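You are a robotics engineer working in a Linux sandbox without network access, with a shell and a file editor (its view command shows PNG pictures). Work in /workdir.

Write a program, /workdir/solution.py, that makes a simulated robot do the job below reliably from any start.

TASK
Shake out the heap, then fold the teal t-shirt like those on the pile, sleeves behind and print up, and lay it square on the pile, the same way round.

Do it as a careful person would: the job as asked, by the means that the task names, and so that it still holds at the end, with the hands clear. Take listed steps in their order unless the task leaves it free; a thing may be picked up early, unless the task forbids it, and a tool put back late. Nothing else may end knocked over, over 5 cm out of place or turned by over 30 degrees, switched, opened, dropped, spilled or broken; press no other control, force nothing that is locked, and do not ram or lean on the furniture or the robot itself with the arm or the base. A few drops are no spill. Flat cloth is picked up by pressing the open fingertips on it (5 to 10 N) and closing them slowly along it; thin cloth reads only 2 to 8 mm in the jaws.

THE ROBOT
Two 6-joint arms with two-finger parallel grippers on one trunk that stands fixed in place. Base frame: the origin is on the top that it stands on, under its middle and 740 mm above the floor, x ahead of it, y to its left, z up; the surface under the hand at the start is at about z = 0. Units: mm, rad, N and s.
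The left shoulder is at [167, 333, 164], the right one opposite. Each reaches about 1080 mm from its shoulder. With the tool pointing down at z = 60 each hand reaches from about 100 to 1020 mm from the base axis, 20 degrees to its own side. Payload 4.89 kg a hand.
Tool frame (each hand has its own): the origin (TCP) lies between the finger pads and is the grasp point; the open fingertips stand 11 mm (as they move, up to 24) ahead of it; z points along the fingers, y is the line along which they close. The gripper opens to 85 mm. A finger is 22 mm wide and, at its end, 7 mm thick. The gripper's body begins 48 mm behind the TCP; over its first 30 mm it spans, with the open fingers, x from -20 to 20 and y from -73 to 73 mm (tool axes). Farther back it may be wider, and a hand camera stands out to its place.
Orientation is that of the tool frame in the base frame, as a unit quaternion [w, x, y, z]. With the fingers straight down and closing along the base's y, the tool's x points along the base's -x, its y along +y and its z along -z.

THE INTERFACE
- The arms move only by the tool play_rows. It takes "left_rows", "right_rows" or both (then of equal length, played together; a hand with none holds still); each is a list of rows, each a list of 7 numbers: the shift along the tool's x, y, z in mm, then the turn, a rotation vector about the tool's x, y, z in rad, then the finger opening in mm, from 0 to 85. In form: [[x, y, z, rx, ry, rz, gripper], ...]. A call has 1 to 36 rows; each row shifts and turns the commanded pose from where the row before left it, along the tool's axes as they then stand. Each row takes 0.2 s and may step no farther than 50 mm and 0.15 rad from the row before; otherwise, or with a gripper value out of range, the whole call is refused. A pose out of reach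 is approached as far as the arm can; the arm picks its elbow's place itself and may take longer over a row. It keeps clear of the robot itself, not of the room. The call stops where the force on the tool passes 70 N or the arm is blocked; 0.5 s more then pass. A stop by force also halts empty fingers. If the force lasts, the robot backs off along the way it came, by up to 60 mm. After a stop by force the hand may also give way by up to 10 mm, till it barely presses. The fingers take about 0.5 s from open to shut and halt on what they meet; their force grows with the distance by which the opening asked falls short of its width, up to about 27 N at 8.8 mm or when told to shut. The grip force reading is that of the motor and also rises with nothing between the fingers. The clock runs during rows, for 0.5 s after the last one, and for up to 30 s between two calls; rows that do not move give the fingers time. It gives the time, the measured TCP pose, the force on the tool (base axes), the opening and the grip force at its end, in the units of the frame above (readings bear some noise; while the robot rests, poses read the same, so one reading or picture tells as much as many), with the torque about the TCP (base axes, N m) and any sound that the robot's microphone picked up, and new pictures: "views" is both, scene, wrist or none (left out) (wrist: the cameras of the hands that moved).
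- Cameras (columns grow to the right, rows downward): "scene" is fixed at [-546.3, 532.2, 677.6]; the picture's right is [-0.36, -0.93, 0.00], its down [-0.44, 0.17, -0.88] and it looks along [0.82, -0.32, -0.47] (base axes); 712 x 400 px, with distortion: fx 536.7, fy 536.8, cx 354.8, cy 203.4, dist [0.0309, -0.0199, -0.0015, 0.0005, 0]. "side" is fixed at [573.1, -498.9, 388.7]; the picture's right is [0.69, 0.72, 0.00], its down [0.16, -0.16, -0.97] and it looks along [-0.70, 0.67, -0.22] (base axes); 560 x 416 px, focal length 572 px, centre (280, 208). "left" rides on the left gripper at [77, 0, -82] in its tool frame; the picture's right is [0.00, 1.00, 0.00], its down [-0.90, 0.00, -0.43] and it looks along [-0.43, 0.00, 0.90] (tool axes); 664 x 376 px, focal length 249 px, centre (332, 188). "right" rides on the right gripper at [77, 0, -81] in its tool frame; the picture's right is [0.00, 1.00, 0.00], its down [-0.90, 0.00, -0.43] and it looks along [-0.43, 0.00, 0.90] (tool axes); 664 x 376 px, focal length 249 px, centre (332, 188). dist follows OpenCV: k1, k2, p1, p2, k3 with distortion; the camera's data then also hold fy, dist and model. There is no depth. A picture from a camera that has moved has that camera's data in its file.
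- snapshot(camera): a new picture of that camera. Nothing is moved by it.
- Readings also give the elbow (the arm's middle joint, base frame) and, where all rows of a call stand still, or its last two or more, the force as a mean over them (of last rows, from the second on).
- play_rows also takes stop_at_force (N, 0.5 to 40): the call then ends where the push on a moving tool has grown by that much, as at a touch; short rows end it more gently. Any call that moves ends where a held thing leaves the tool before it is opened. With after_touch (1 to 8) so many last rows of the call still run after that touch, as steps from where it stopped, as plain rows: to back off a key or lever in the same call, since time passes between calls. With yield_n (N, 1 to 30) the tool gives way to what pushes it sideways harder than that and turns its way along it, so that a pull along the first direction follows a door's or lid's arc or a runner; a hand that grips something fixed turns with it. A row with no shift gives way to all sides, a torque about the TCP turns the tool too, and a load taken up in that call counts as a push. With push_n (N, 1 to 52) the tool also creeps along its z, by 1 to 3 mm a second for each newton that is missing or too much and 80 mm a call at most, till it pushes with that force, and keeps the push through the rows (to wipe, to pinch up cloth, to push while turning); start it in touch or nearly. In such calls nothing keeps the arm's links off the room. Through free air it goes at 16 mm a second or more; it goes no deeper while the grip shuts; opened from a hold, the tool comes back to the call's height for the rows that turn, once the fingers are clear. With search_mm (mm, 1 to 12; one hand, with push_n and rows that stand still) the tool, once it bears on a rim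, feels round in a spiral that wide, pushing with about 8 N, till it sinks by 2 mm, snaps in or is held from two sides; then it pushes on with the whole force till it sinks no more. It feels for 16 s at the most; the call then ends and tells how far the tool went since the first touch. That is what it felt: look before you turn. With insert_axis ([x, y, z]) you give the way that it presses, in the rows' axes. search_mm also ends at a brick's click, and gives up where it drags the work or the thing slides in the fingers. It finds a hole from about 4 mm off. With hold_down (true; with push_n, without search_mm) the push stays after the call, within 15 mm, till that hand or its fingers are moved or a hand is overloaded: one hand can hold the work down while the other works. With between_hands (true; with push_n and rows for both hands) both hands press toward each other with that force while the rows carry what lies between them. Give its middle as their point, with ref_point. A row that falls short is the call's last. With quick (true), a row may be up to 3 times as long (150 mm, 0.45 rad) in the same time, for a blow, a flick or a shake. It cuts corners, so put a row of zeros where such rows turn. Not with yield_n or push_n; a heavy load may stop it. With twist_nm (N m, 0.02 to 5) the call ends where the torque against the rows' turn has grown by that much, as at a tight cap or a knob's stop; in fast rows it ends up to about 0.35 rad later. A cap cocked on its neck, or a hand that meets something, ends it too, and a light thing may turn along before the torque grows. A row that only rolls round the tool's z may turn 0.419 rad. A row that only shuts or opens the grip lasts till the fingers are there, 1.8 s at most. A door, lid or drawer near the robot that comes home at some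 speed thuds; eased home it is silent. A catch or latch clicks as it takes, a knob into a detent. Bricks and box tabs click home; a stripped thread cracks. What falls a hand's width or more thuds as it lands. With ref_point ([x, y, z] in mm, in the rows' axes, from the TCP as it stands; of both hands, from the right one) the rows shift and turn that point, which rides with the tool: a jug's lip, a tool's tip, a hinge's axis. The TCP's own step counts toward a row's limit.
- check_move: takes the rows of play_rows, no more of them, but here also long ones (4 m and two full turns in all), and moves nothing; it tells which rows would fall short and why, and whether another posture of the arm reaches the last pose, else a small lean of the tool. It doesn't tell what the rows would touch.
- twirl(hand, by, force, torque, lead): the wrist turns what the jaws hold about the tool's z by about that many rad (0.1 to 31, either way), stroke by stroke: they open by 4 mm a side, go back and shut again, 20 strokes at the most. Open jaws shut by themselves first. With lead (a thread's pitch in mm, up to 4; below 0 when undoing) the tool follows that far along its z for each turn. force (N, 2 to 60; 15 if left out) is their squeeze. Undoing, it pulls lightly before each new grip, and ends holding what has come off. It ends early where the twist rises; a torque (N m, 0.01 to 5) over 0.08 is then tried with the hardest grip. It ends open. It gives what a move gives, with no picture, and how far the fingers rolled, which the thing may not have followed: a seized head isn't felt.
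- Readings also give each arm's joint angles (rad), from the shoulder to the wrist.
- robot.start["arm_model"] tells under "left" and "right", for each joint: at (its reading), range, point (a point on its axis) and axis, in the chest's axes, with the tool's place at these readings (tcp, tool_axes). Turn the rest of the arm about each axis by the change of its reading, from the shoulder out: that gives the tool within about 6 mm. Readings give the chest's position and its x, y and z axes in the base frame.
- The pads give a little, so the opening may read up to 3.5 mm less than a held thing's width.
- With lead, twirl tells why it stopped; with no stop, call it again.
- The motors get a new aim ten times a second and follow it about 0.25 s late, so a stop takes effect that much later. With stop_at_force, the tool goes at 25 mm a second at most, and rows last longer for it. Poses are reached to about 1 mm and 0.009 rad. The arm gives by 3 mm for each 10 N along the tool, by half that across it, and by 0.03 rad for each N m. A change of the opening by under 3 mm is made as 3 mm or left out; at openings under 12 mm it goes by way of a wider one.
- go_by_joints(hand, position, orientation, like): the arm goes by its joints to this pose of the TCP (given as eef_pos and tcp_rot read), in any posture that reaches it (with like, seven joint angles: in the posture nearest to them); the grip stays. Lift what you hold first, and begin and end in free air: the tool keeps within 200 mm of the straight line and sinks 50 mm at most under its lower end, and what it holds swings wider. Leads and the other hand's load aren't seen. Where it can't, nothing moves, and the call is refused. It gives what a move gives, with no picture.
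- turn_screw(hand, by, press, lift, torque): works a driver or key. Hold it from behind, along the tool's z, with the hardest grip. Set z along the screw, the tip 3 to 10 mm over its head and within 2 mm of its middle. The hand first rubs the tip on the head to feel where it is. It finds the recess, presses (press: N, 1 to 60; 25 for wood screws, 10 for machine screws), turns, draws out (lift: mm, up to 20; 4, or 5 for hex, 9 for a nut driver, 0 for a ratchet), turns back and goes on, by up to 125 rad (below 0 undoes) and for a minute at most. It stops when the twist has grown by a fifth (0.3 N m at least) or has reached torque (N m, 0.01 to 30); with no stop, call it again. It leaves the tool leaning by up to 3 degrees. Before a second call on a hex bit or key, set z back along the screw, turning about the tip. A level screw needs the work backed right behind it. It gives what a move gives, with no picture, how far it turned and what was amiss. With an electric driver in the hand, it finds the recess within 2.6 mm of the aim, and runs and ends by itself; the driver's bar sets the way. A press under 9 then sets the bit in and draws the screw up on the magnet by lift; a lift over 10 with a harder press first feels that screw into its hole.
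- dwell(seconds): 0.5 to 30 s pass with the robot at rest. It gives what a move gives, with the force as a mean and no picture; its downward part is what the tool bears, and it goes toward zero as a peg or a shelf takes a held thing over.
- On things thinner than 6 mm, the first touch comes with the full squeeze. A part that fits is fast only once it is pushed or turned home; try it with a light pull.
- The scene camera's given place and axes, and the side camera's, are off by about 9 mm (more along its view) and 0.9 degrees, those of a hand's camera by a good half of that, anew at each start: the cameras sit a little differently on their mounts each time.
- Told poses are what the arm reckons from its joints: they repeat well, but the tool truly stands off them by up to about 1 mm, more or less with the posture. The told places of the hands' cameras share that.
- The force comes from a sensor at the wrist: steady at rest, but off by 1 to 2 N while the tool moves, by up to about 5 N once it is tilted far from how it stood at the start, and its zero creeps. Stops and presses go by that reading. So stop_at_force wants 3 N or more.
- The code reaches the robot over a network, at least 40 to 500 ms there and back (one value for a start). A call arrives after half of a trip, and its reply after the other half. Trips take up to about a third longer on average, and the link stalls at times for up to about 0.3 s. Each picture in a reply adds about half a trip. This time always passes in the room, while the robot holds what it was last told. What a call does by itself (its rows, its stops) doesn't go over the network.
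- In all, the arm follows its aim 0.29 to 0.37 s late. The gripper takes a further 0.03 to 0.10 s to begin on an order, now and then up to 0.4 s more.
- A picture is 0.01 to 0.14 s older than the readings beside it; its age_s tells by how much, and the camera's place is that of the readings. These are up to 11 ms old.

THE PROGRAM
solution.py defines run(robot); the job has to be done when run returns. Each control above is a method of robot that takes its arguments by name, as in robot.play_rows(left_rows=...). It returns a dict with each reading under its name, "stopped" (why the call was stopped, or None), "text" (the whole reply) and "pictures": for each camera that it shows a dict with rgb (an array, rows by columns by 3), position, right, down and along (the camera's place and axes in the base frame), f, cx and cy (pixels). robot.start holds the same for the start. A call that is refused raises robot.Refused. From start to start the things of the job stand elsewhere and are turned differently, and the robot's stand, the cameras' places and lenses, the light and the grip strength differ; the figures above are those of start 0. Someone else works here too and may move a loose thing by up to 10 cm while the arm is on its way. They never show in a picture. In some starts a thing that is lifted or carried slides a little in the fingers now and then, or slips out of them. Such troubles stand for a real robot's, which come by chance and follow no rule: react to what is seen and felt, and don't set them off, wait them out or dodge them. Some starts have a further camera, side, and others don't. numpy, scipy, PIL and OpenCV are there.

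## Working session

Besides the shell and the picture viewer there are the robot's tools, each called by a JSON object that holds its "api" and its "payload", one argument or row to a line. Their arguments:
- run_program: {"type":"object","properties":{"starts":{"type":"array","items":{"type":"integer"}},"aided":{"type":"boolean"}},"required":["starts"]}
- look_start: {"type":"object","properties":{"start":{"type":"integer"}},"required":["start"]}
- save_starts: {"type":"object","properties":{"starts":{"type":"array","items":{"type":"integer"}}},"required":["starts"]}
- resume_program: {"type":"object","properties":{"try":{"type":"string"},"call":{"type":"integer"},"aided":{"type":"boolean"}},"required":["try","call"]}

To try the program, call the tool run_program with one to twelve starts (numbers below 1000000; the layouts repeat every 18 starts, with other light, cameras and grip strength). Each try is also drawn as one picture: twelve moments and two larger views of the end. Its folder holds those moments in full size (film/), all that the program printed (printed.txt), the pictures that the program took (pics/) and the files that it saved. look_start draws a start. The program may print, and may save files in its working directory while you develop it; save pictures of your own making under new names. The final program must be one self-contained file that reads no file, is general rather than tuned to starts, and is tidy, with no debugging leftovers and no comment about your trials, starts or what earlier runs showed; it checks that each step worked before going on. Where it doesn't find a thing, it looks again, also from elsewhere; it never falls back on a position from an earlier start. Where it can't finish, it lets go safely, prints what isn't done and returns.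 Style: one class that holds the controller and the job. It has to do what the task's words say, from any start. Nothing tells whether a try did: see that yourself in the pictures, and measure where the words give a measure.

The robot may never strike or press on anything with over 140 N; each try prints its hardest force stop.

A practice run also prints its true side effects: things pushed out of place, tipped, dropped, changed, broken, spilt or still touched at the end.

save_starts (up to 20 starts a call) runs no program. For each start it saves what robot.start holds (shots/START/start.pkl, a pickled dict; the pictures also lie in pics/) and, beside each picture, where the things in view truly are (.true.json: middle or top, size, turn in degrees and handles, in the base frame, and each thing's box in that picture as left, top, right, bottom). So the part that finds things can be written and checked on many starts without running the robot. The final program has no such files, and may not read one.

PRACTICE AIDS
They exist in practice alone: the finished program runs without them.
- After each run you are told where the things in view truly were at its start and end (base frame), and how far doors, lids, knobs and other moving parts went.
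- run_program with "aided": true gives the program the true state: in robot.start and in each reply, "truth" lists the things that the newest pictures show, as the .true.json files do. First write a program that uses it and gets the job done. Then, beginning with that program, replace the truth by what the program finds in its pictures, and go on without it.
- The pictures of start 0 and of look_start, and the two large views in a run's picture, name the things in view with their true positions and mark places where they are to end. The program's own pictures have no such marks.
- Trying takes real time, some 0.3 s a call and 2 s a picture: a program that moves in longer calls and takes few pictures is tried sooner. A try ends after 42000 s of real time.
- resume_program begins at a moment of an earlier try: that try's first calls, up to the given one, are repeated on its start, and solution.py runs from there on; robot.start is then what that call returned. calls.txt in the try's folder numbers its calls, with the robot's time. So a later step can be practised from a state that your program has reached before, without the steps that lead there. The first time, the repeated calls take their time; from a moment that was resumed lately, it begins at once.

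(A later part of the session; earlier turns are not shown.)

```bash
cd /workdir; cat dev/b_see.py
```

```text
    # ------------------------------------------------------------------ cameras

    def picture(self, hand):
        """The hand camera's newest picture, with its place corrected for the way it sits on its mount."""
        raw = self.state["pictures"][hand]
        axes = np.column_stack([raw["right"], raw["down"], raw["along"]])
        return SimpleNamespace(hand=hand, rgb=raw["rgb"], f=raw["f"], centre=np.array([raw["cx"], raw["cy"]]),
                               place=np.array(raw["position"], float) + axes @ self.mount[hand][:3],
                               axes=axes @ Rotation.from_rotvec(self.mount[hand][3:]).as_matrix(),
                               shoulders=[self.skeleton(h, pose)[0][0, [-4, -2]] for h, pose in self.poses().items()])

    def photograph(self, goals):
        """Moves the open hands to these poses, or as near as there is room, and takes their pictures."""
        goals = self.ease({h: [[*goals[h], 85.0] if h in goals else self.rest(h)] for h in HANDS})
        self.travel({h: goals[h][0] for h in HANDS}, views="wrist")
        for hand in HANDS:
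            if hand not in self.state["pictures"]:
                self.state["pictures"][hand] = self.robot.snapshot(camera=hand)["pictures"][hand]
        return {h: self.picture(h) for h in HANDS}

    @staticmethod
    def past_fingers(u, v):
        """Whether these directions of a hand camera pass its open fingers."""
        return (v < 0.12) | ((np.abs(u) < 0.26) & (v < 0.6)) | (v < 0.12 + 0.6 * (np.abs(u) - 0.64))

    def features(self, picture):
        grey = cv2.cvtColor(picture.rgb, cv2.COLOR_RGB2GRAY).astype(np.float32)
        grey = (255 * np.sqrt(grey / np.percentile(grey, 97)).clip(0, 1)).astype(np.uint8)
        points, marks = cv2.SIFT_create(0, 4, 0.012, 12, 1.4, True).detectAndCompute(grey, None)
        uv = (np.array([p.pt for p in points]) + 0.5 - picture.centre) / picture.f
        keep = self.past_fingers(uv[:, 0], uv[:, 1] + 0.03)
        rays = np.column_stack([uv, np.ones(len(uv))])[keep]
        return SimpleNamespace(rays=rays / np.linalg.norm(rays, axis=1, keepdims=True),
                               marks=np.sqrt(marks / marks.sum(1, keepdims=True))[keep],
                               sizes=np.array([p.size for p in points])[keep])

    @staticmethod
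    def meeting(a, ray_a, b, ray_b):
        """By what angle two rays miss each other, how far along each they come closest, and their angle's sine."""
        normal = np.cross(ray_a, ray_b)
        sine = np.maximum(np.linalg.norm(normal, axis=-1), 1e-6)
        far_a, far_b = ((np.cross(b - a, ray) * normal).sum(-1) / sine ** 2 for ray in (ray_b, ray_a))
        return ((b - a) * normal).sum(-1) / sine / np.maximum(np.hypot(far_a, far_b), 1), far_a, far_b, sine

    def calibrate(self, pictures):
        """Finds how the hand cameras sit on their mounts, from the marks that several pictures share."""
        found, matches = [self.features(p) for p in pictures], []
        for i, j in itertools.combinations(range(len(pictures)), 2):
            a, b = found[i], found[j]
            ray_a, ray_b = (a.rays @ pictures[i].axes.T)[:, None], (b.rays @ pictures[j].axes.T)[None]
            miss, far_a, far_b, sine = self.meeting(pictures[i].place, ray_a, pictures[j].place, ray_b)
            point = pictures[i].place + far_a[..., None] * ray_a
            likely = (np.abs(miss) < 0.04) & (np.minimum(far_a, far_b) > 100) & (np.maximum(far_a, far_b) < 1100)
            likely &= (sine > 0.15) & (point[..., Z] > -40) & ((point[..., Z] < 170) | (point[..., Y] > self.shelf))
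            likely &= np.minimum(*(apart(point, self.base[h]) for h in HANDS)) > 130
            likely &= np.abs(np.log(np.abs(a.sizes[:, None] * far_a / (b.sizes * far_b + 1e-9)) + 1e-9)) < 0.43
            unlike = np.where(likely, np.sqrt(np.maximum(2 - 2 * a.marks @ b.marks.T, 0)), 2)
            best, two = unlike.argmin(1), np.partition(unlike, 1, axis=1)
            sure = (unlike.argmin(0)[best] == np.arange(len(best))) & (two[:, 0] < np.minimum(0.42, 0.8 * two[:, 1]))
            matches += [(i, j, *a.rays[p], *b.rays[best[p]], np.hypot(a.sizes[p], b.sizes[best[p]])) for p in np.flatnonzero(sure)]
        if len(matches) < 60:
            return
        matches = np.array(matches)
        i, j = matches[:, :2].T.astype(int)
        places, axes = np.array([p.place for p in pictures]), np.array([p.axes for p in pictures])
        owner, usual = [HANDS.index(p.hand) for p in pictures], np.array([4.5] * 3 + [0.008] * 3)

        def misses(guess):
            mount = (guess.reshape(2, 6) * usual)[owner]
            turned = axes @ Rotation.from_rotvec(mount[:, 3:]).as_matrix()
            moved = places + np.einsum("nij,nj->ni", axes, mount[:, :3])
            miss = self.meeting(moved[i], np.einsum("nij,nj->ni", turned[i], matches[:, 2:5]),
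                                moved[j], np.einsum("nij,nj->ni", turned[j], matches[:, 5:8]))[0]
            return miss / np.hypot(0.0012, 0.00018 * matches[:, 8])

        guess = np.zeros(12)
        for tolerance in np.geomspace(18, 2, 12):
            weights = 1 / (1 + (misses(guess) / tolerance) ** 2)
            guess = least_squares(lambda g: np.r_[misses(g) * weights, g], guess, max_nfev=5).x
        self.mount = dict(zip(HANDS, guess.reshape(2, 6) * usual))
        for picture in pictures:
            picture.place = picture.place + picture.axes @ self.mount[picture.hand][:3]
            picture.axes = picture.axes @ Rotation.from_rotvec(self.mount[picture.hand][3:]).as_matrix()

    def plan_view(self, picture, z):
        """The picture spread over the grid at height z, white-balanced on the table, and where it is valid."""
        local = (np.stack([GRID_X, GRID_Y, np.full_like(GRID_X, z)], -1) - picture.place) @ picture.axes
        uv = local[..., :2] / np.maximum(local[..., 2:], 1.0)
        pixel = (picture.centre + picture.f * uv - 0.5).astype(np.float32)
        valid = (pixel > 0).all(-1) & (pixel < np.array(picture.rgb.shape[1::-1]) - 1).all(-1)
        valid &= self.past_fingers(uv[..., 0], uv[..., 1])
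        smooth = cv2.GaussianBlur(picture.rgb.astype(np.float32), (0, 0), 0.6)
        view = cv2.remap(smooth, pixel.clip(-9, 9999), None, cv2.INTER_LINEAR, borderMode=cv2.BORDER_REPLICATE)
        sample = view[valid & (GRID_X > 100) & (GRID_X < 720) & (np.abs(GRID_Y) < 470)][::7]
        grey = sample[np.ptp(sample, axis=1) < 0.3 * sample.max(1)]
        return view / np.maximum(np.median(grey if len(grey) > 200 else sample, axis=0), 1), valid

    @staticmethod
    def colours(view):
        """How teal and how warm (the print's orange and yellow) each cell is, from 0 to 1."""
        r, g, b = np.moveaxis(view, -1, 0)
        teal = np.clip((g - r) / (g + r + 0.06) / 0.27, 0, 1) * (b < 1.16 * g + 0.02)
        warm = np.clip(((r - b) / (r + b + 0.06) - 0.1) / 0.3, 0, 1) * (r > 0.55)
        return teal, warm

    def hidden(self, picture, z):
        """The cells at height z that the pile and the arms' shoulders hide in this picture."""
        ball = 76 * np.array([unit(way) for way in itertools.product((-1, 0, 1), repeat=3)])
        solids = [np.vstack([end + ball for end in shoulder]) for shoulder in picture.shoulders]
        solids.append(np.array([(*corner, top) for corner in self.box(self.pile, 14) for top in (z, self.pile.top)]))
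        eye = picture.place
        return np.any([self.filled(eye + (solid - eye) * (eye[Z] - z) / (eye[Z] - solid[:, Z:])) for solid in solids], 0)

    def merge(self, pictures, z=2.0, skip_hidden=False):
        """What these pictures together show at height z: cloth, the print's warm colours, and the colour of each cell."""
        total, layers = 0, 0
        for picture in pictures:
            view, valid = self.plan_view(picture, z)
            if skip_hidden:
                valid &= ~self.hidden(picture, z)
            teal, warm = self.colours(view)
            weight = valid / (apart(np.stack([GRID_X, GRID_Y], -1), picture.place) ** 2 + 250.0 ** 2) ** 2 * 1e11
            total, layers = total + weight, layers + np.dstack([np.maximum(teal, warm), warm, view]) * weight[..., None]
        mean = layers / np.maximum(total, 1e-9)[..., None]
        table = (GRID_X > 20) & (GRID_X < self.wall) & (GRID_Y < 590) & (GRID_Y > -580)
        return SimpleNamespace(cloth=(mean[..., 0] > 0.55) & table, warm=(mean[..., 1] > 0.4) & table, seen=total > 0, colour=mean[..., 2:])

    # ------------------------------------------------------------------ shapes on the grid

    @staticmethod
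    def index(points):
        return np.round((np.asarray(points)[..., :2] - [GRID_X[0, 0], GRID_Y[0, 0]]) / CELL).astype(int)

    def lookup(self, grid, points):
        index = self.index(points).clip(0, np.array(grid.shape) - 1)
        return grid[index[..., 0], index[..., 1]]

    def filled(self, points):
        hull = cv2.convexHull(self.index(points)[:, ::-1].astype(np.int32))
        return cv2.fillConvexPoly(np.zeros(GRID_X.shape, np.uint8), hull, 1) > 0

    @staticmethod
    def box(shape, margin=0.0):
        return np.array([shape.centre + i * (shape.length / 2 + margin) * shape.axis + j * (shape.width / 2 + margin) * across(shape.axis)
                         for i, j in ((1, 1), (1, -1), (-1, -1), (-1, 1))])

    @staticmethod
    def blobs(mask, least=4000.0):
        mask = cv2.morphologyEx(mask.astype(np.uint8), cv2.MORPH_OPEN, cv2.getStructuringElement(cv2.MORPH_CROSS, (3, 3)))
        mask = cv2.morphologyEx(mask, cv2.MORPH_CLOSE, np.ones((3, 3), np.uint8))
        contours = cv2.findContours(mask, cv2.RETR_EXTERNAL, cv2.CHAIN_APPROX_NONE)[0]
        found = [cv2.drawContours(np.zeros_like(mask), [c], 0, 1, -1) > 0 for c in contours if cv2.contourArea(c) * CELL ** 2 > least]
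        return sorted(found, key=lambda blob: -blob.sum())

    @staticmethod
    def cells(mask):
        return np.column_stack([GRID_X[mask], GRID_Y[mask]])

    @staticmethod
    def distance(mask):
        """How far each cell is from the mask (mm)."""
        return CELL * np.minimum(cv2.distanceTransform((~mask).astype(np.uint8), cv2.DIST_L2, 5), 999)

    @staticmethod
    def outline(mask):
        contours = cv2.findContours(mask.astype(np.uint8), cv2.RETR_EXTERNAL, cv2.CHAIN_APPROX_NONE)[0]
        return max(contours, key=len)[:, 0, ::-1] * CELL + [GRID_X[0, 0], GRID_Y[0, 0]]

    def corners(self, mask, radius=36.0):
        """The outline's jutting points, each with its outward direction and the share of cloth round it."""
        rim, inside = self.outline(mask), self.cells(mask)
        disc = cv2.getStructuringElement(cv2.MORPH_ELLIPSE, (2 * int(radius / CELL) + 1,) * 2).astype(np.float32)
        share = self.lookup(cv2.filter2D(mask.astype(np.float32), -1, disc / disc.sum()), rim)
        found = []
        for i in np.argsort(share):
            if share[i] < 0.44 and all(apart(rim[i], corner.point) > 45 for corner in found):
                outward = unit(rim[i] - inside[apart(inside, rim[i]) < 45].mean(0))
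                found.append(SimpleNamespace(point=rim[i], outward=outward, share=share[i]))
        return found

    def rectangle(self, mask, towards):
        """The rectangle that the mask fills, with its axis as near to `towards` as it goes."""
        points = self.cells(mask)
        angle = wrap(cv2.minAreaRect(points.astype(np.float32))[2], bearing(towards), 90)
        axis = heading(angle)
        (back, front), (right, left) = (np.percentile(points @ way, (1.5, 98.5)) for way in (axis, across(axis)))
        length, width = (front - back) / 0.97, (left - right) / 0.97
        return SimpleNamespace(centre=axis * (back + front) / 2 + across(axis) * (left + right) / 2, axis=axis,
                               length=length, width=width, fill=len(points) * CELL ** 2 / (length * width))

    # ------------------------------------------------------------------ the workplace

    def survey(self):
        """Looks over the table from several sides: sets the cameras right and finds the wall, the pile and other things."""
        stations = [((380, 280, 490, 0, -20, 0), (380, -150, 490, 0, -20, 0)),
                    ((330, 330, 330, -80, 0, 0), (430, -60, 300, -100, 0, 0)),
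                    ((480, 200, 400, -165, 10, 0), (480, -220, 330, -150, 0, 0)),
                    ((430, 160, 260, -100, 0, 15), (360, -280, 400, 60, 0, 0)),
                    ((400, 200, 330, 80, 0, 0), (520, -130, 300, 165, 0, 0)),
                    ((450, 300, 490, 0, -9, 0), (450, -200, 490, 0, -9, 0))]
        self.mount = {h: np.zeros(6) for h in HANDS}
        views = [self.photograph(dict(zip(HANDS, station))) for station in stations]
        self.calibrate([picture for view in views for picture in view.values()])
        self.wall = self.find_wall(views[-1].values())
        self.measure_clutter(self.find_clutter(views[-1]["left"]))
        self.find_pile([views[0], views[-1]])
        self.map_table()
        self.choose_site()

    def find_wall(self, pictures):
        """Where the table ends ahead: the nearest line across it at which the colour changes."""
        changes = []
        for picture in pictures:
            view, valid = self.plan_view(picture, 0.0)
            strip = np.abs(GRID_Y[0] - picture.place[Y]) < 140
            shade = np.median(np.log(view[:, strip] + 0.02), axis=1)
            step = np.abs(shade[6:] - shade[:-6]).sum(1) + 4 * np.abs((shade[6:] - shade[:-6]) @ [1, 0, -1])
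            changes.append(step * valid[3:-3, strip].all(1))
        change = np.min(changes, 0) * (GRID_X[3:-3, 0] > 640)
        return GRID_X[3 + np.argmax(change > 0.6 * change.max()), 0] if change.max() > 0.12 else 730.0

    def find_clutter(self, picture):
        """The part of the table that is taken: on its left side, from the first edge outward that is too sharp for a shadow's."""
        view, valid = self.plan_view(picture, 55.0)
        shade = np.log(view.mean(-1) + 0.25).astype(np.float32)
        slope = np.hypot(*np.gradient(cv2.GaussianBlur(shade, (0, 0), 1.3) - cv2.GaussianBlur(shade, (0, 0), 4)))
        teal = cv2.blur(np.maximum(*self.colours(view)).astype(np.float32), (5, 5))
        cloth = self.distance((teal > 0.4) & (GRID_Y < 600)) < 30
        edges = (slope > 0.013) & (self.distance(~valid) > 12) & ~cloth & (GRID_Y > 150) & (GRID_X < self.wall - 70)
        _, labels, stats, _ = cv2.connectedComponentsWithStats(edges.astype(np.uint8))
        edges &= stats[:, 2:4].max(1)[labels] * CELL > 70
        taken = np.maximum.accumulate(edges | (GRID_Y > 600), axis=1)
        nearest = np.argmax(valid.any(1)) + 14
        taken[:nearest] = taken[nearest]
        return cv2.morphologyEx(taken.astype(np.uint8), cv2.MORPH_CLOSE, np.ones((61, 1), np.uint8)) > 0

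    def measure_clutter(self, rough):
        """Measures what stands on the table's left side from right above its edge."""
        edge = GRID_Y[rough & (GRID_X > 250)].min()
        picture = self.photograph({"left": (440, min(edge + 30, 500), 490, 0, -9, 0)})["left"]
        self.clutter = (self.find_clutter(picture) & (self.distance(rough) < 14)) | (self.distance(~rough) > 22)

    def find_pile(self, views):
        """Finds the squarest printed block of cloth in these pairs of pictures, and measures it from above."""
        best, choice = 0.0, None
        for view in views:
            plan = self.merge([view["right"]], 60.0)
            for blob in self.blobs(plan.cloth, 25000):
                score = self.rectangle(blob, (1, 0)).fill + 0.2 * ((plan.warm & blob).sum() > 250)
                if score > best + 0.03:
                    best, choice = score, self.cells(blob).mean(0)
        if choice is None or not self.measure_pile(choice):
            raise Trouble("the pile can't be made out")

    def view_block(self, near):
        """The printed block of cloth near this place, measured from above, or None if no print shows there."""
        pictures = self.photograph({"right": (near[X] + 115, near[Y], 420, 0, -18, 0),
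                                    "left": (near[X] + 115, near[Y] + 330, 420, 0, -18, -14)})
        close, rays = self.distance(self.filled(np.array([near]))) < 250, []
        for picture in pictures.values():
            plan = self.merge([picture], 60.0)
            blob = max(self.blobs(plan.cloth & close) or [close], key=lambda b: (b & (self.distance(~close) > 150)).sum())
            if (plan.warm & blob).sum() < 150:
                return None
            rays += [picture.place, unit(np.array([*self.cells(plan.warm & blob).mean(0), 60.0]) - picture.place)]
        mark = rays[0] + self.meeting(*rays)[1] * rays[1]
        plan = self.merge([pictures["right"]], mark[Z] - 8)
        blob = min(self.blobs(plan.cloth) or [close], key=lambda b: self.lookup(self.distance(b), mark))
        block = self.rectangle(blob, self.cells(blob).mean(0) - mark[:2])
        block.top, block.mark, block.cells, block.printed = mark[Z], mark[:2], self.cells(blob), (plan.warm & blob).sum()
        return block

    def measure_pile(self, near):
        """Measures the pile from above; returns whether it showed as a clean block with nothing new on top."""
        for _ in range(3):
            pile = self.view_block(near)
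            if pile and apart(pile.centre, near) < 45:
                was = self.pile or pile
                if pile.fill > 0.85 and max(pile.top - was.top, pile.length - was.length, pile.width - was.width) < 10:
                    self.pile, self.clutter_top = pile, max(pile.top, 60.0)
                    return True
            near = pile.centre if pile else near + self.random.normal(0, 30, 2)
        return False

    def follow_things(self, pictures):
        """Measures the pile and the other things anew if the pictures show that they have been moved."""
        rough, plan = self.find_clutter(pictures["left"]), self.merge([pictures["right"]], self.pile.top)
        if (rough & (self.free > 25) & (GRID_X > 250)).sum() * CELL ** 2 > 2000:
            self.measure_clutter(rough)
        if self.lookup(plan.seen & (self.distance(plan.cloth) > 6), self.box(self.pile, -16)).any():
            self.measure_pile(self.pile.centre)
        self.map_table()

    def map_table(self):
        """Notes how far each place is from the other things, and the line along which the table is freest."""
        taken = self.clutter | self.filled(self.box(self.pile, 8))
        self.free = self.distance(taken) - self.distance(~taken) - 5
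        first, last = self.index((300, self.pile.centre[Y])), self.index((600, 0))
        self.middle = self.pile.centre[Y] + CELL * np.argmax(self.free[first[X]:last[X], first[Y]:].min(0))

    def choose_site(self):
        """Picks where to fold the shirt: lengthwise, clear of other things, in reach, and not where it has often failed."""
        x, y, angle = (a.ravel() for a in np.meshgrid(np.arange(130, 270, 8), np.arange(-60, 300, 4), np.arange(-32, 33, 2)))
        down = heading(angle).T

        def place(u, v):
            return np.column_stack([x, y]) + u * down + v * across(down.T).T

        def lack(need, have):
            return np.maximum(need - have, 0) ** 2

        tries = sum(apart(place(0, 0), site.top) + apart(place(LENGTH, 0), self.world(site, (LENGTH, 0))) < 80 for site in self.tried_sites)
        cost = tries ** 3 + 0.6 * np.abs(angle) + lack(230, x) / 300 + lack(100, self.lookup(self.free, place(LENGTH / 2, 0)))
        for hand, other in (HANDS, HANDS[::-1]):
            side = SIDE[hand]
            rim = [*self.pattern([(side, NECK, HEM)])[0], complex(LENGTH + 40, side * WIDTH / 2)]
            nearest = np.min([self.lookup(self.free, place(point.real, point.imag)) for point in rim], 0)
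            cuff, hem = place(130, 266 * side), place(460, side * WIDTH / 2)
            lane = np.min([self.lookup(self.free, place(u, 262 * side)) for u in range(130, 260, 12)], 0)
            cost += lack(15, nearest) / 2 + lack(50, nearest) / 150 + np.minimum(lack(37, lane) / 25, 40)
            cost += np.minimum(lack(43, self.lookup(self.free, cuff)) / 20, 15) + np.minimum(lack(58, self.lookup(self.free, hem)) / 70, 20)
            cost += (lack(35, self.wall - place(LENGTH + 32, 262 * side)[:, X]) + lack(82, self.wall - place(LENGTH, 75 * side)[:, X])) / 15
            cost += lack(apart(hem, self.base[other]), 890) / 100 + lack(270, apart(cuff, self.base[hand])) / 100
        self.site = SimpleNamespace(top=place(0, 0)[cost.argmin()], down=down[cost.argmin()])
```

```bash
cd /workdir; cat dev/c_shirt.py
```

```text
    # ------------------------------------------------------------------ making out the shirt

    def look(self):
        """The loose shirt as it now lies on the table."""
        pictures = []
        for x, reach, lean in ((450, 140, -9), (340, 190, -24), (520, 300, -9)):
            pair = self.photograph({h: (x, self.middle + reach * SIDE[h], 490, 0, lean, 0) for h in HANDS})
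            if not pictures:
                self.follow_things(pair)
            pictures += pair.values()
            plan = self.merge(pictures, skip_hidden=True)
            blobs = self.blobs(plan.cloth)
            unseen = ~plan.seen & ~self.filled(self.box(self.pile, 90))
            if blobs and (self.distance(unseen)[blobs[0]] < 5).sum() < 12:
                break
        if not blobs:
            raise Trouble("the shirt isn't to be seen")
        return self.describe(blobs[0], plan)

    def describe(self, mask, plan):
        depth = cv2.GaussianBlur(self.distance(mask) - self.distance(~mask), (0, 0), 1.5)
        slope = np.gradient(depth)
        red, teal = plan.colour[..., 0], plan.colour[..., 1:].mean(-1) + 0.02
        ink = (red > np.median(red[mask]) + 0.3) & (depth < -12)
        shade = np.log(teal / np.median(teal[mask])).clip(-0.4, 0.15) * (self.distance(ink) > 3)
        return SimpleNamespace(mask=mask, rim=self.outline(mask), cells=self.cells(mask), area=mask.sum() * CELL ** 2,
                               seen=plan.seen, ink=self.cells(ink), shade=shade, corners=self.corners(mask),
                               depth=depth, normal=(slope[0] + 1j * slope[1]) / np.maximum(np.hypot(*slope), 1e-6))

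    @staticmethod
    def local(shirt, points):
        """Points as distance down from the neck's top and sideways from the middle line."""
        return (points - shirt.top) @ np.column_stack([shirt.down, across(shirt.down)])

    @staticmethod
    def world(shirt, points):
        return shirt.top + np.asarray(points) @ np.array([shirt.down, across(shirt.down)])

    def landmark(self, shirt, which, side):
        return self.world(shirt, OUTLINE[which] * [1, side])

    @staticmethod
    def pattern(runs):
        """Points and normals, as complex numbers, along runs (side, first, last) of the flat shirt's outline."""
        points, normals = [], []
        for side, first, last in runs:
            for a, b in zip(OUTLINE[first:last], OUTLINE[first + 1:last + 1]):
                count = max(int(apart(a, b) / 9), 2)
                points += list((a + np.outer((np.arange(count) + 0.5) / count, b - a)) * [1, side])
                normals += [across(unit(b - a)) * [1, side]] * count
        return np.array(points) @ [1, 1j], np.array(normals) @ [1, 1j]

    def agreement(self, view, pattern, places, tolerance=7.0):
        """How much of the pattern lies on the cloth's outline at each place [x, y, turn], from 0 to 1."""
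        turn = np.exp(1j * np.radians(places[:, 2:]))
        points = places[:, :1] + 1j * places[:, 1:2] + turn * pattern[0]
        points = np.stack([points.real, points.imag], -1)
        facing = np.maximum((self.lookup(view.normal, points) / (turn * pattern[1])).real, 0)
        return (np.exp(-(self.lookup(view.depth, points) / tolerance) ** 2) * facing ** 4).mean(1)

    def match(self, view, runs, anchor, places):
        """The shirt's frame in which these runs fit the cloth's outline best, given rough places of one point."""
        points, normals = self.pattern(runs)
        steps, best = np.array(list(itertools.product((-1, 0, 1), repeat=3))), np.array(places, float)
        turn = 60 / np.abs(points - complex(*anchor)).mean()
        for size in (7, 5, 3.5, 2.5, 1.5, 1, 1):
            tries = (best[:, None] + steps * size * [1, 1, turn]).reshape(-1, 3)
            scores = self.agreement(view, (points - complex(*anchor), normals), tries, max(7, 2 * size))
            best = tries[np.argsort(-scores)[:4]]
        down = heading(best[0, 2])
        return SimpleNamespace(top=best[0, :2] - anchor[0] * down - anchor[1] * across(down), down=down, score=scores.max())

    def find_sleeves(self, view, hem):
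        """The sleeves that lie flat, best first, each as the shirt's frame that it implies."""
        found = []
        for side, corner in itertools.product((1, -1), view.corners):
            places = [(*corner.point, bearing(corner.outward) - 100 * side + swing) for swing in (-15, 0, 15)]
            sleeve = self.match(view, [(side, SHOULDER, WAIST)], OUTLINE[CUFF] * [1, side], places)
            on_hem = hem and hem.misfit < 18 and any(corner is other for other in hem.corners.values())
            if sleeve.score > (0.8 if on_hem else 0.7) and apart(corner.point, self.landmark(sleeve, CUFF, side)) < 30:
                sleeve.side, sleeve.cuff = side, corner
                found.append(sleeve)
        return sorted(found, key=lambda sleeve: -sleeve.score)

    def find_hem(self, view):
        """The shirt's frame by the two corners that look most like the hem's: a body apart, between straight edges."""
        off_rim, found = np.abs(view.depth), []
        for a, b in itertools.permutations(view.corners, 2):
            span, body, middle = apart(a.point, b.point), across(unit(b.point - a.point)), (a.point + b.point) / 2
            if abs(span - WIDTH) > 60 or not self.lookup(view.mask, middle + np.outer([50, 110, 170], body)).all():
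                continue
            misfit = self.lookup(off_rim, np.linspace(a.point, b.point, 15)).mean() + abs(span - WIDTH + 5) / 8
            for corner in (a, b):
                misfit += min(self.lookup(off_rim, corner.point + np.outer(np.arange(20, 200, 15), heading(bearing(body) + swing))).mean()
                              + abs(swing) / 4 for swing in range(-24, 25, 3))
            rank = misfit + 6 * (self.was_held(a) + self.was_held(b)) * (view.area < 140000)
            found.append(SimpleNamespace(top=middle + LENGTH * body, down=-body, corners={1: b, -1: a}, misfit=misfit, rank=rank))
        return min((hem for hem in found if hem.misfit < 28), key=lambda hem: hem.rank, default=None)

    def find_shirt(self, view, guesses):
        """The frame in which the flat shirt's whole outline fits the cloth best."""
        middle = np.array([LENGTH / 2, 0])
        return self.match(view, [(side, NAPE, HEM_MIDDLE) for side in (1, -1)], middle,
                          [(*self.world(guess, middle), bearing(guess.down)) for guess in guesses])

    def centred(self, view, shirt):
        """The frame shifted so that its middle line runs through the middles of the neck and of the waist."""
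        u, v = self.local(shirt, view.rim).T
        peaks = []
        for side in (1, -1):
            off = side * v - OUTLINE[NECK, 1]
            depth = np.where(np.abs(off) < 30, u + 0.1 * np.abs(off) - 0.05 * off, LENGTH)
            peaks.append(v[depth < depth.min() + 2.5].mean())
        neck = self.world(shirt, (0, np.mean(peaks) * (94 < np.ptp(peaks) < 128)))
        waist = self.world(shirt, np.mean([self.reach(view, shirt, (420, 0), (0, side)) for side in (1, -1)], 0))
        return SimpleNamespace(top=neck, down=unit(waist - neck))

    def misfit(self, view, shirt, left=300.0, right=300.0, length=LENGTH):
        """By how much (mm²) the cloth falls short of the shirt's outline, folded in to these limits, and exceeds it."""
        outline = np.vstack([OUTLINE, OUTLINE[::-1] * [1, -1]])
        flat = cv2.fillPoly(np.zeros(GRID_X.shape, np.uint8), [self.index(self.world(shirt, outline))[:, ::-1].astype(np.int32)], 1) > 0
        flat &= self.filled(self.world(shirt, [(-10, left), (length + 1, left), (length + 1, -right), (-10, -right)]))
        missing = self.local(shirt, self.cells(flat & view.seen & (view.depth > 8)))
        beyond = self.local(shirt, self.cells(view.mask & (self.distance(flat) > 12)))
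        return SimpleNamespace(missing=len(missing) * CELL ** 2, missing_middle=(np.abs(missing[:, 1]) < 130).sum() * CELL ** 2,
                               excess=((beyond[:, 0] > 0) | (np.abs(beyond[:, 1]) > min(left, right))).sum() * CELL ** 2)

    def find_cuffs(self, view, shirt):
        """The outline's two points that lie farthest out to the sides, at the shoulders' end of the shirt."""
        u, v = self.local(shirt, view.rim).T
        return {side: self.rim_point(view, view.rim[(side * v - 0.15 * u - 0.5 * np.maximum(u - 220, 0)).argmax()]) for side in (1, -1)}

    def find_flap(self, view, hem):
        """The flap that the shoulders form when a shirt has hung by its cuffs, or None if they aren't turned over so.

        It gives two points of the crease, and two of the flap's edge if that shows as a dark line on top.
        """
        depths = [self.reach(view, hem, (300, 90 * side), (-1, 0))[0] for side in (1, -1)]
        if min(depths) < 70 or max(depths) > 195 or np.ptp(depths) > 45:
            return None
        chest, waist = (self.world(hem, np.mean([self.reach(view, hem, (u, 0), (0, side)) for side in (1, -1)], 0)) for u in (290, 430))
        shirt = SimpleNamespace(top=waist - 430 * unit(waist - chest), down=unit(waist - chest))
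        crease = {side: self.reach(view, shirt, (300, 100 * side), (-1, 0)) for side in (1, -1)}
        skew, edges, contrasts = (crease[1] - crease[-1])[0] / 200, {}, []
        for side, (depth, middle) in crease.items():
            lines = np.array(list(itertools.product(np.arange(2 * depth - 64, 2 * depth - 12, 2), np.arange(0.28, 0.62, 0.055) - 2 * side * skew)))
            middle, out = middle - 170 * skew, np.arange(-28, 46, 2.0)
            points = np.stack(np.broadcast_arrays(lines[:, :1] - lines[:, 1:] * out, middle + side * out), -1)
            line, *beyond = (self.lookup(view.shade, self.world(shirt, points + [gap, 0])).mean(1) for gap in (0, 8, 13, 18))
            contrast = np.min(beyond, 0) - line
            edges[side] = self.world(shirt, (lines[contrast.argmax(), 0], middle))
            contrasts.append(contrast.max())
        bare = (np.abs(self.local(shirt, view.ink) - [np.mean(depths) + 42, 0]) < [14, 80]).all(1).sum() > 60
        return SimpleNamespace(crease={side: self.world(shirt, point) for side, point in crease.items()}, edges=edges,
                               on_top=np.mean(contrasts) > 0.075 and not bare)

    def print_up(self, view, shirt):
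        """Whether some of the print shows where it would on a shirt that lies on its back."""
        u, v = self.local(shirt, view.ink).T
        return ((u > 150) & (u < 300) & (np.abs(v) < 120)).sum() > 15

    def was_held(self, corner):
        return any(apart(corner.point, place) < 60 for place in self.held)

    def rim_point(self, view, point):
        """The outline where it comes nearest to the point, the way out from there and the share of cloth round it."""
        edge = view.rim[apart(view.rim, point).argmin()]
        near = view.cells[apart(view.cells, edge) < 45]
        return SimpleNamespace(point=edge, outward=unit(edge - near.mean(0)), share=len(near) * CELL ** 2 / (np.pi * 45 ** 2))

    def corner_near(self, view, point, within):
        corners = [corner for corner in view.corners if apart(corner.point, point) < within]
        return min(corners, key=lambda c: apart(c.point, point) + 250 * c.share, default=None)

    def reach(self, view, shirt, point, way, width=8.0):
        """Where the cloth ends on the line through a point along `way`; all three in the shirt's frame."""
        offset, way = self.local(shirt, view.cells) - point, np.array(way, float)
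        band = offset[np.abs(offset @ across(way)) < width] @ way
        if len(band) < 20:
            raise Trouble("the cloth doesn't lie where it should")
        return point + (np.sort(band)[-int(width / CELL)] + CELL / 2) * way
```

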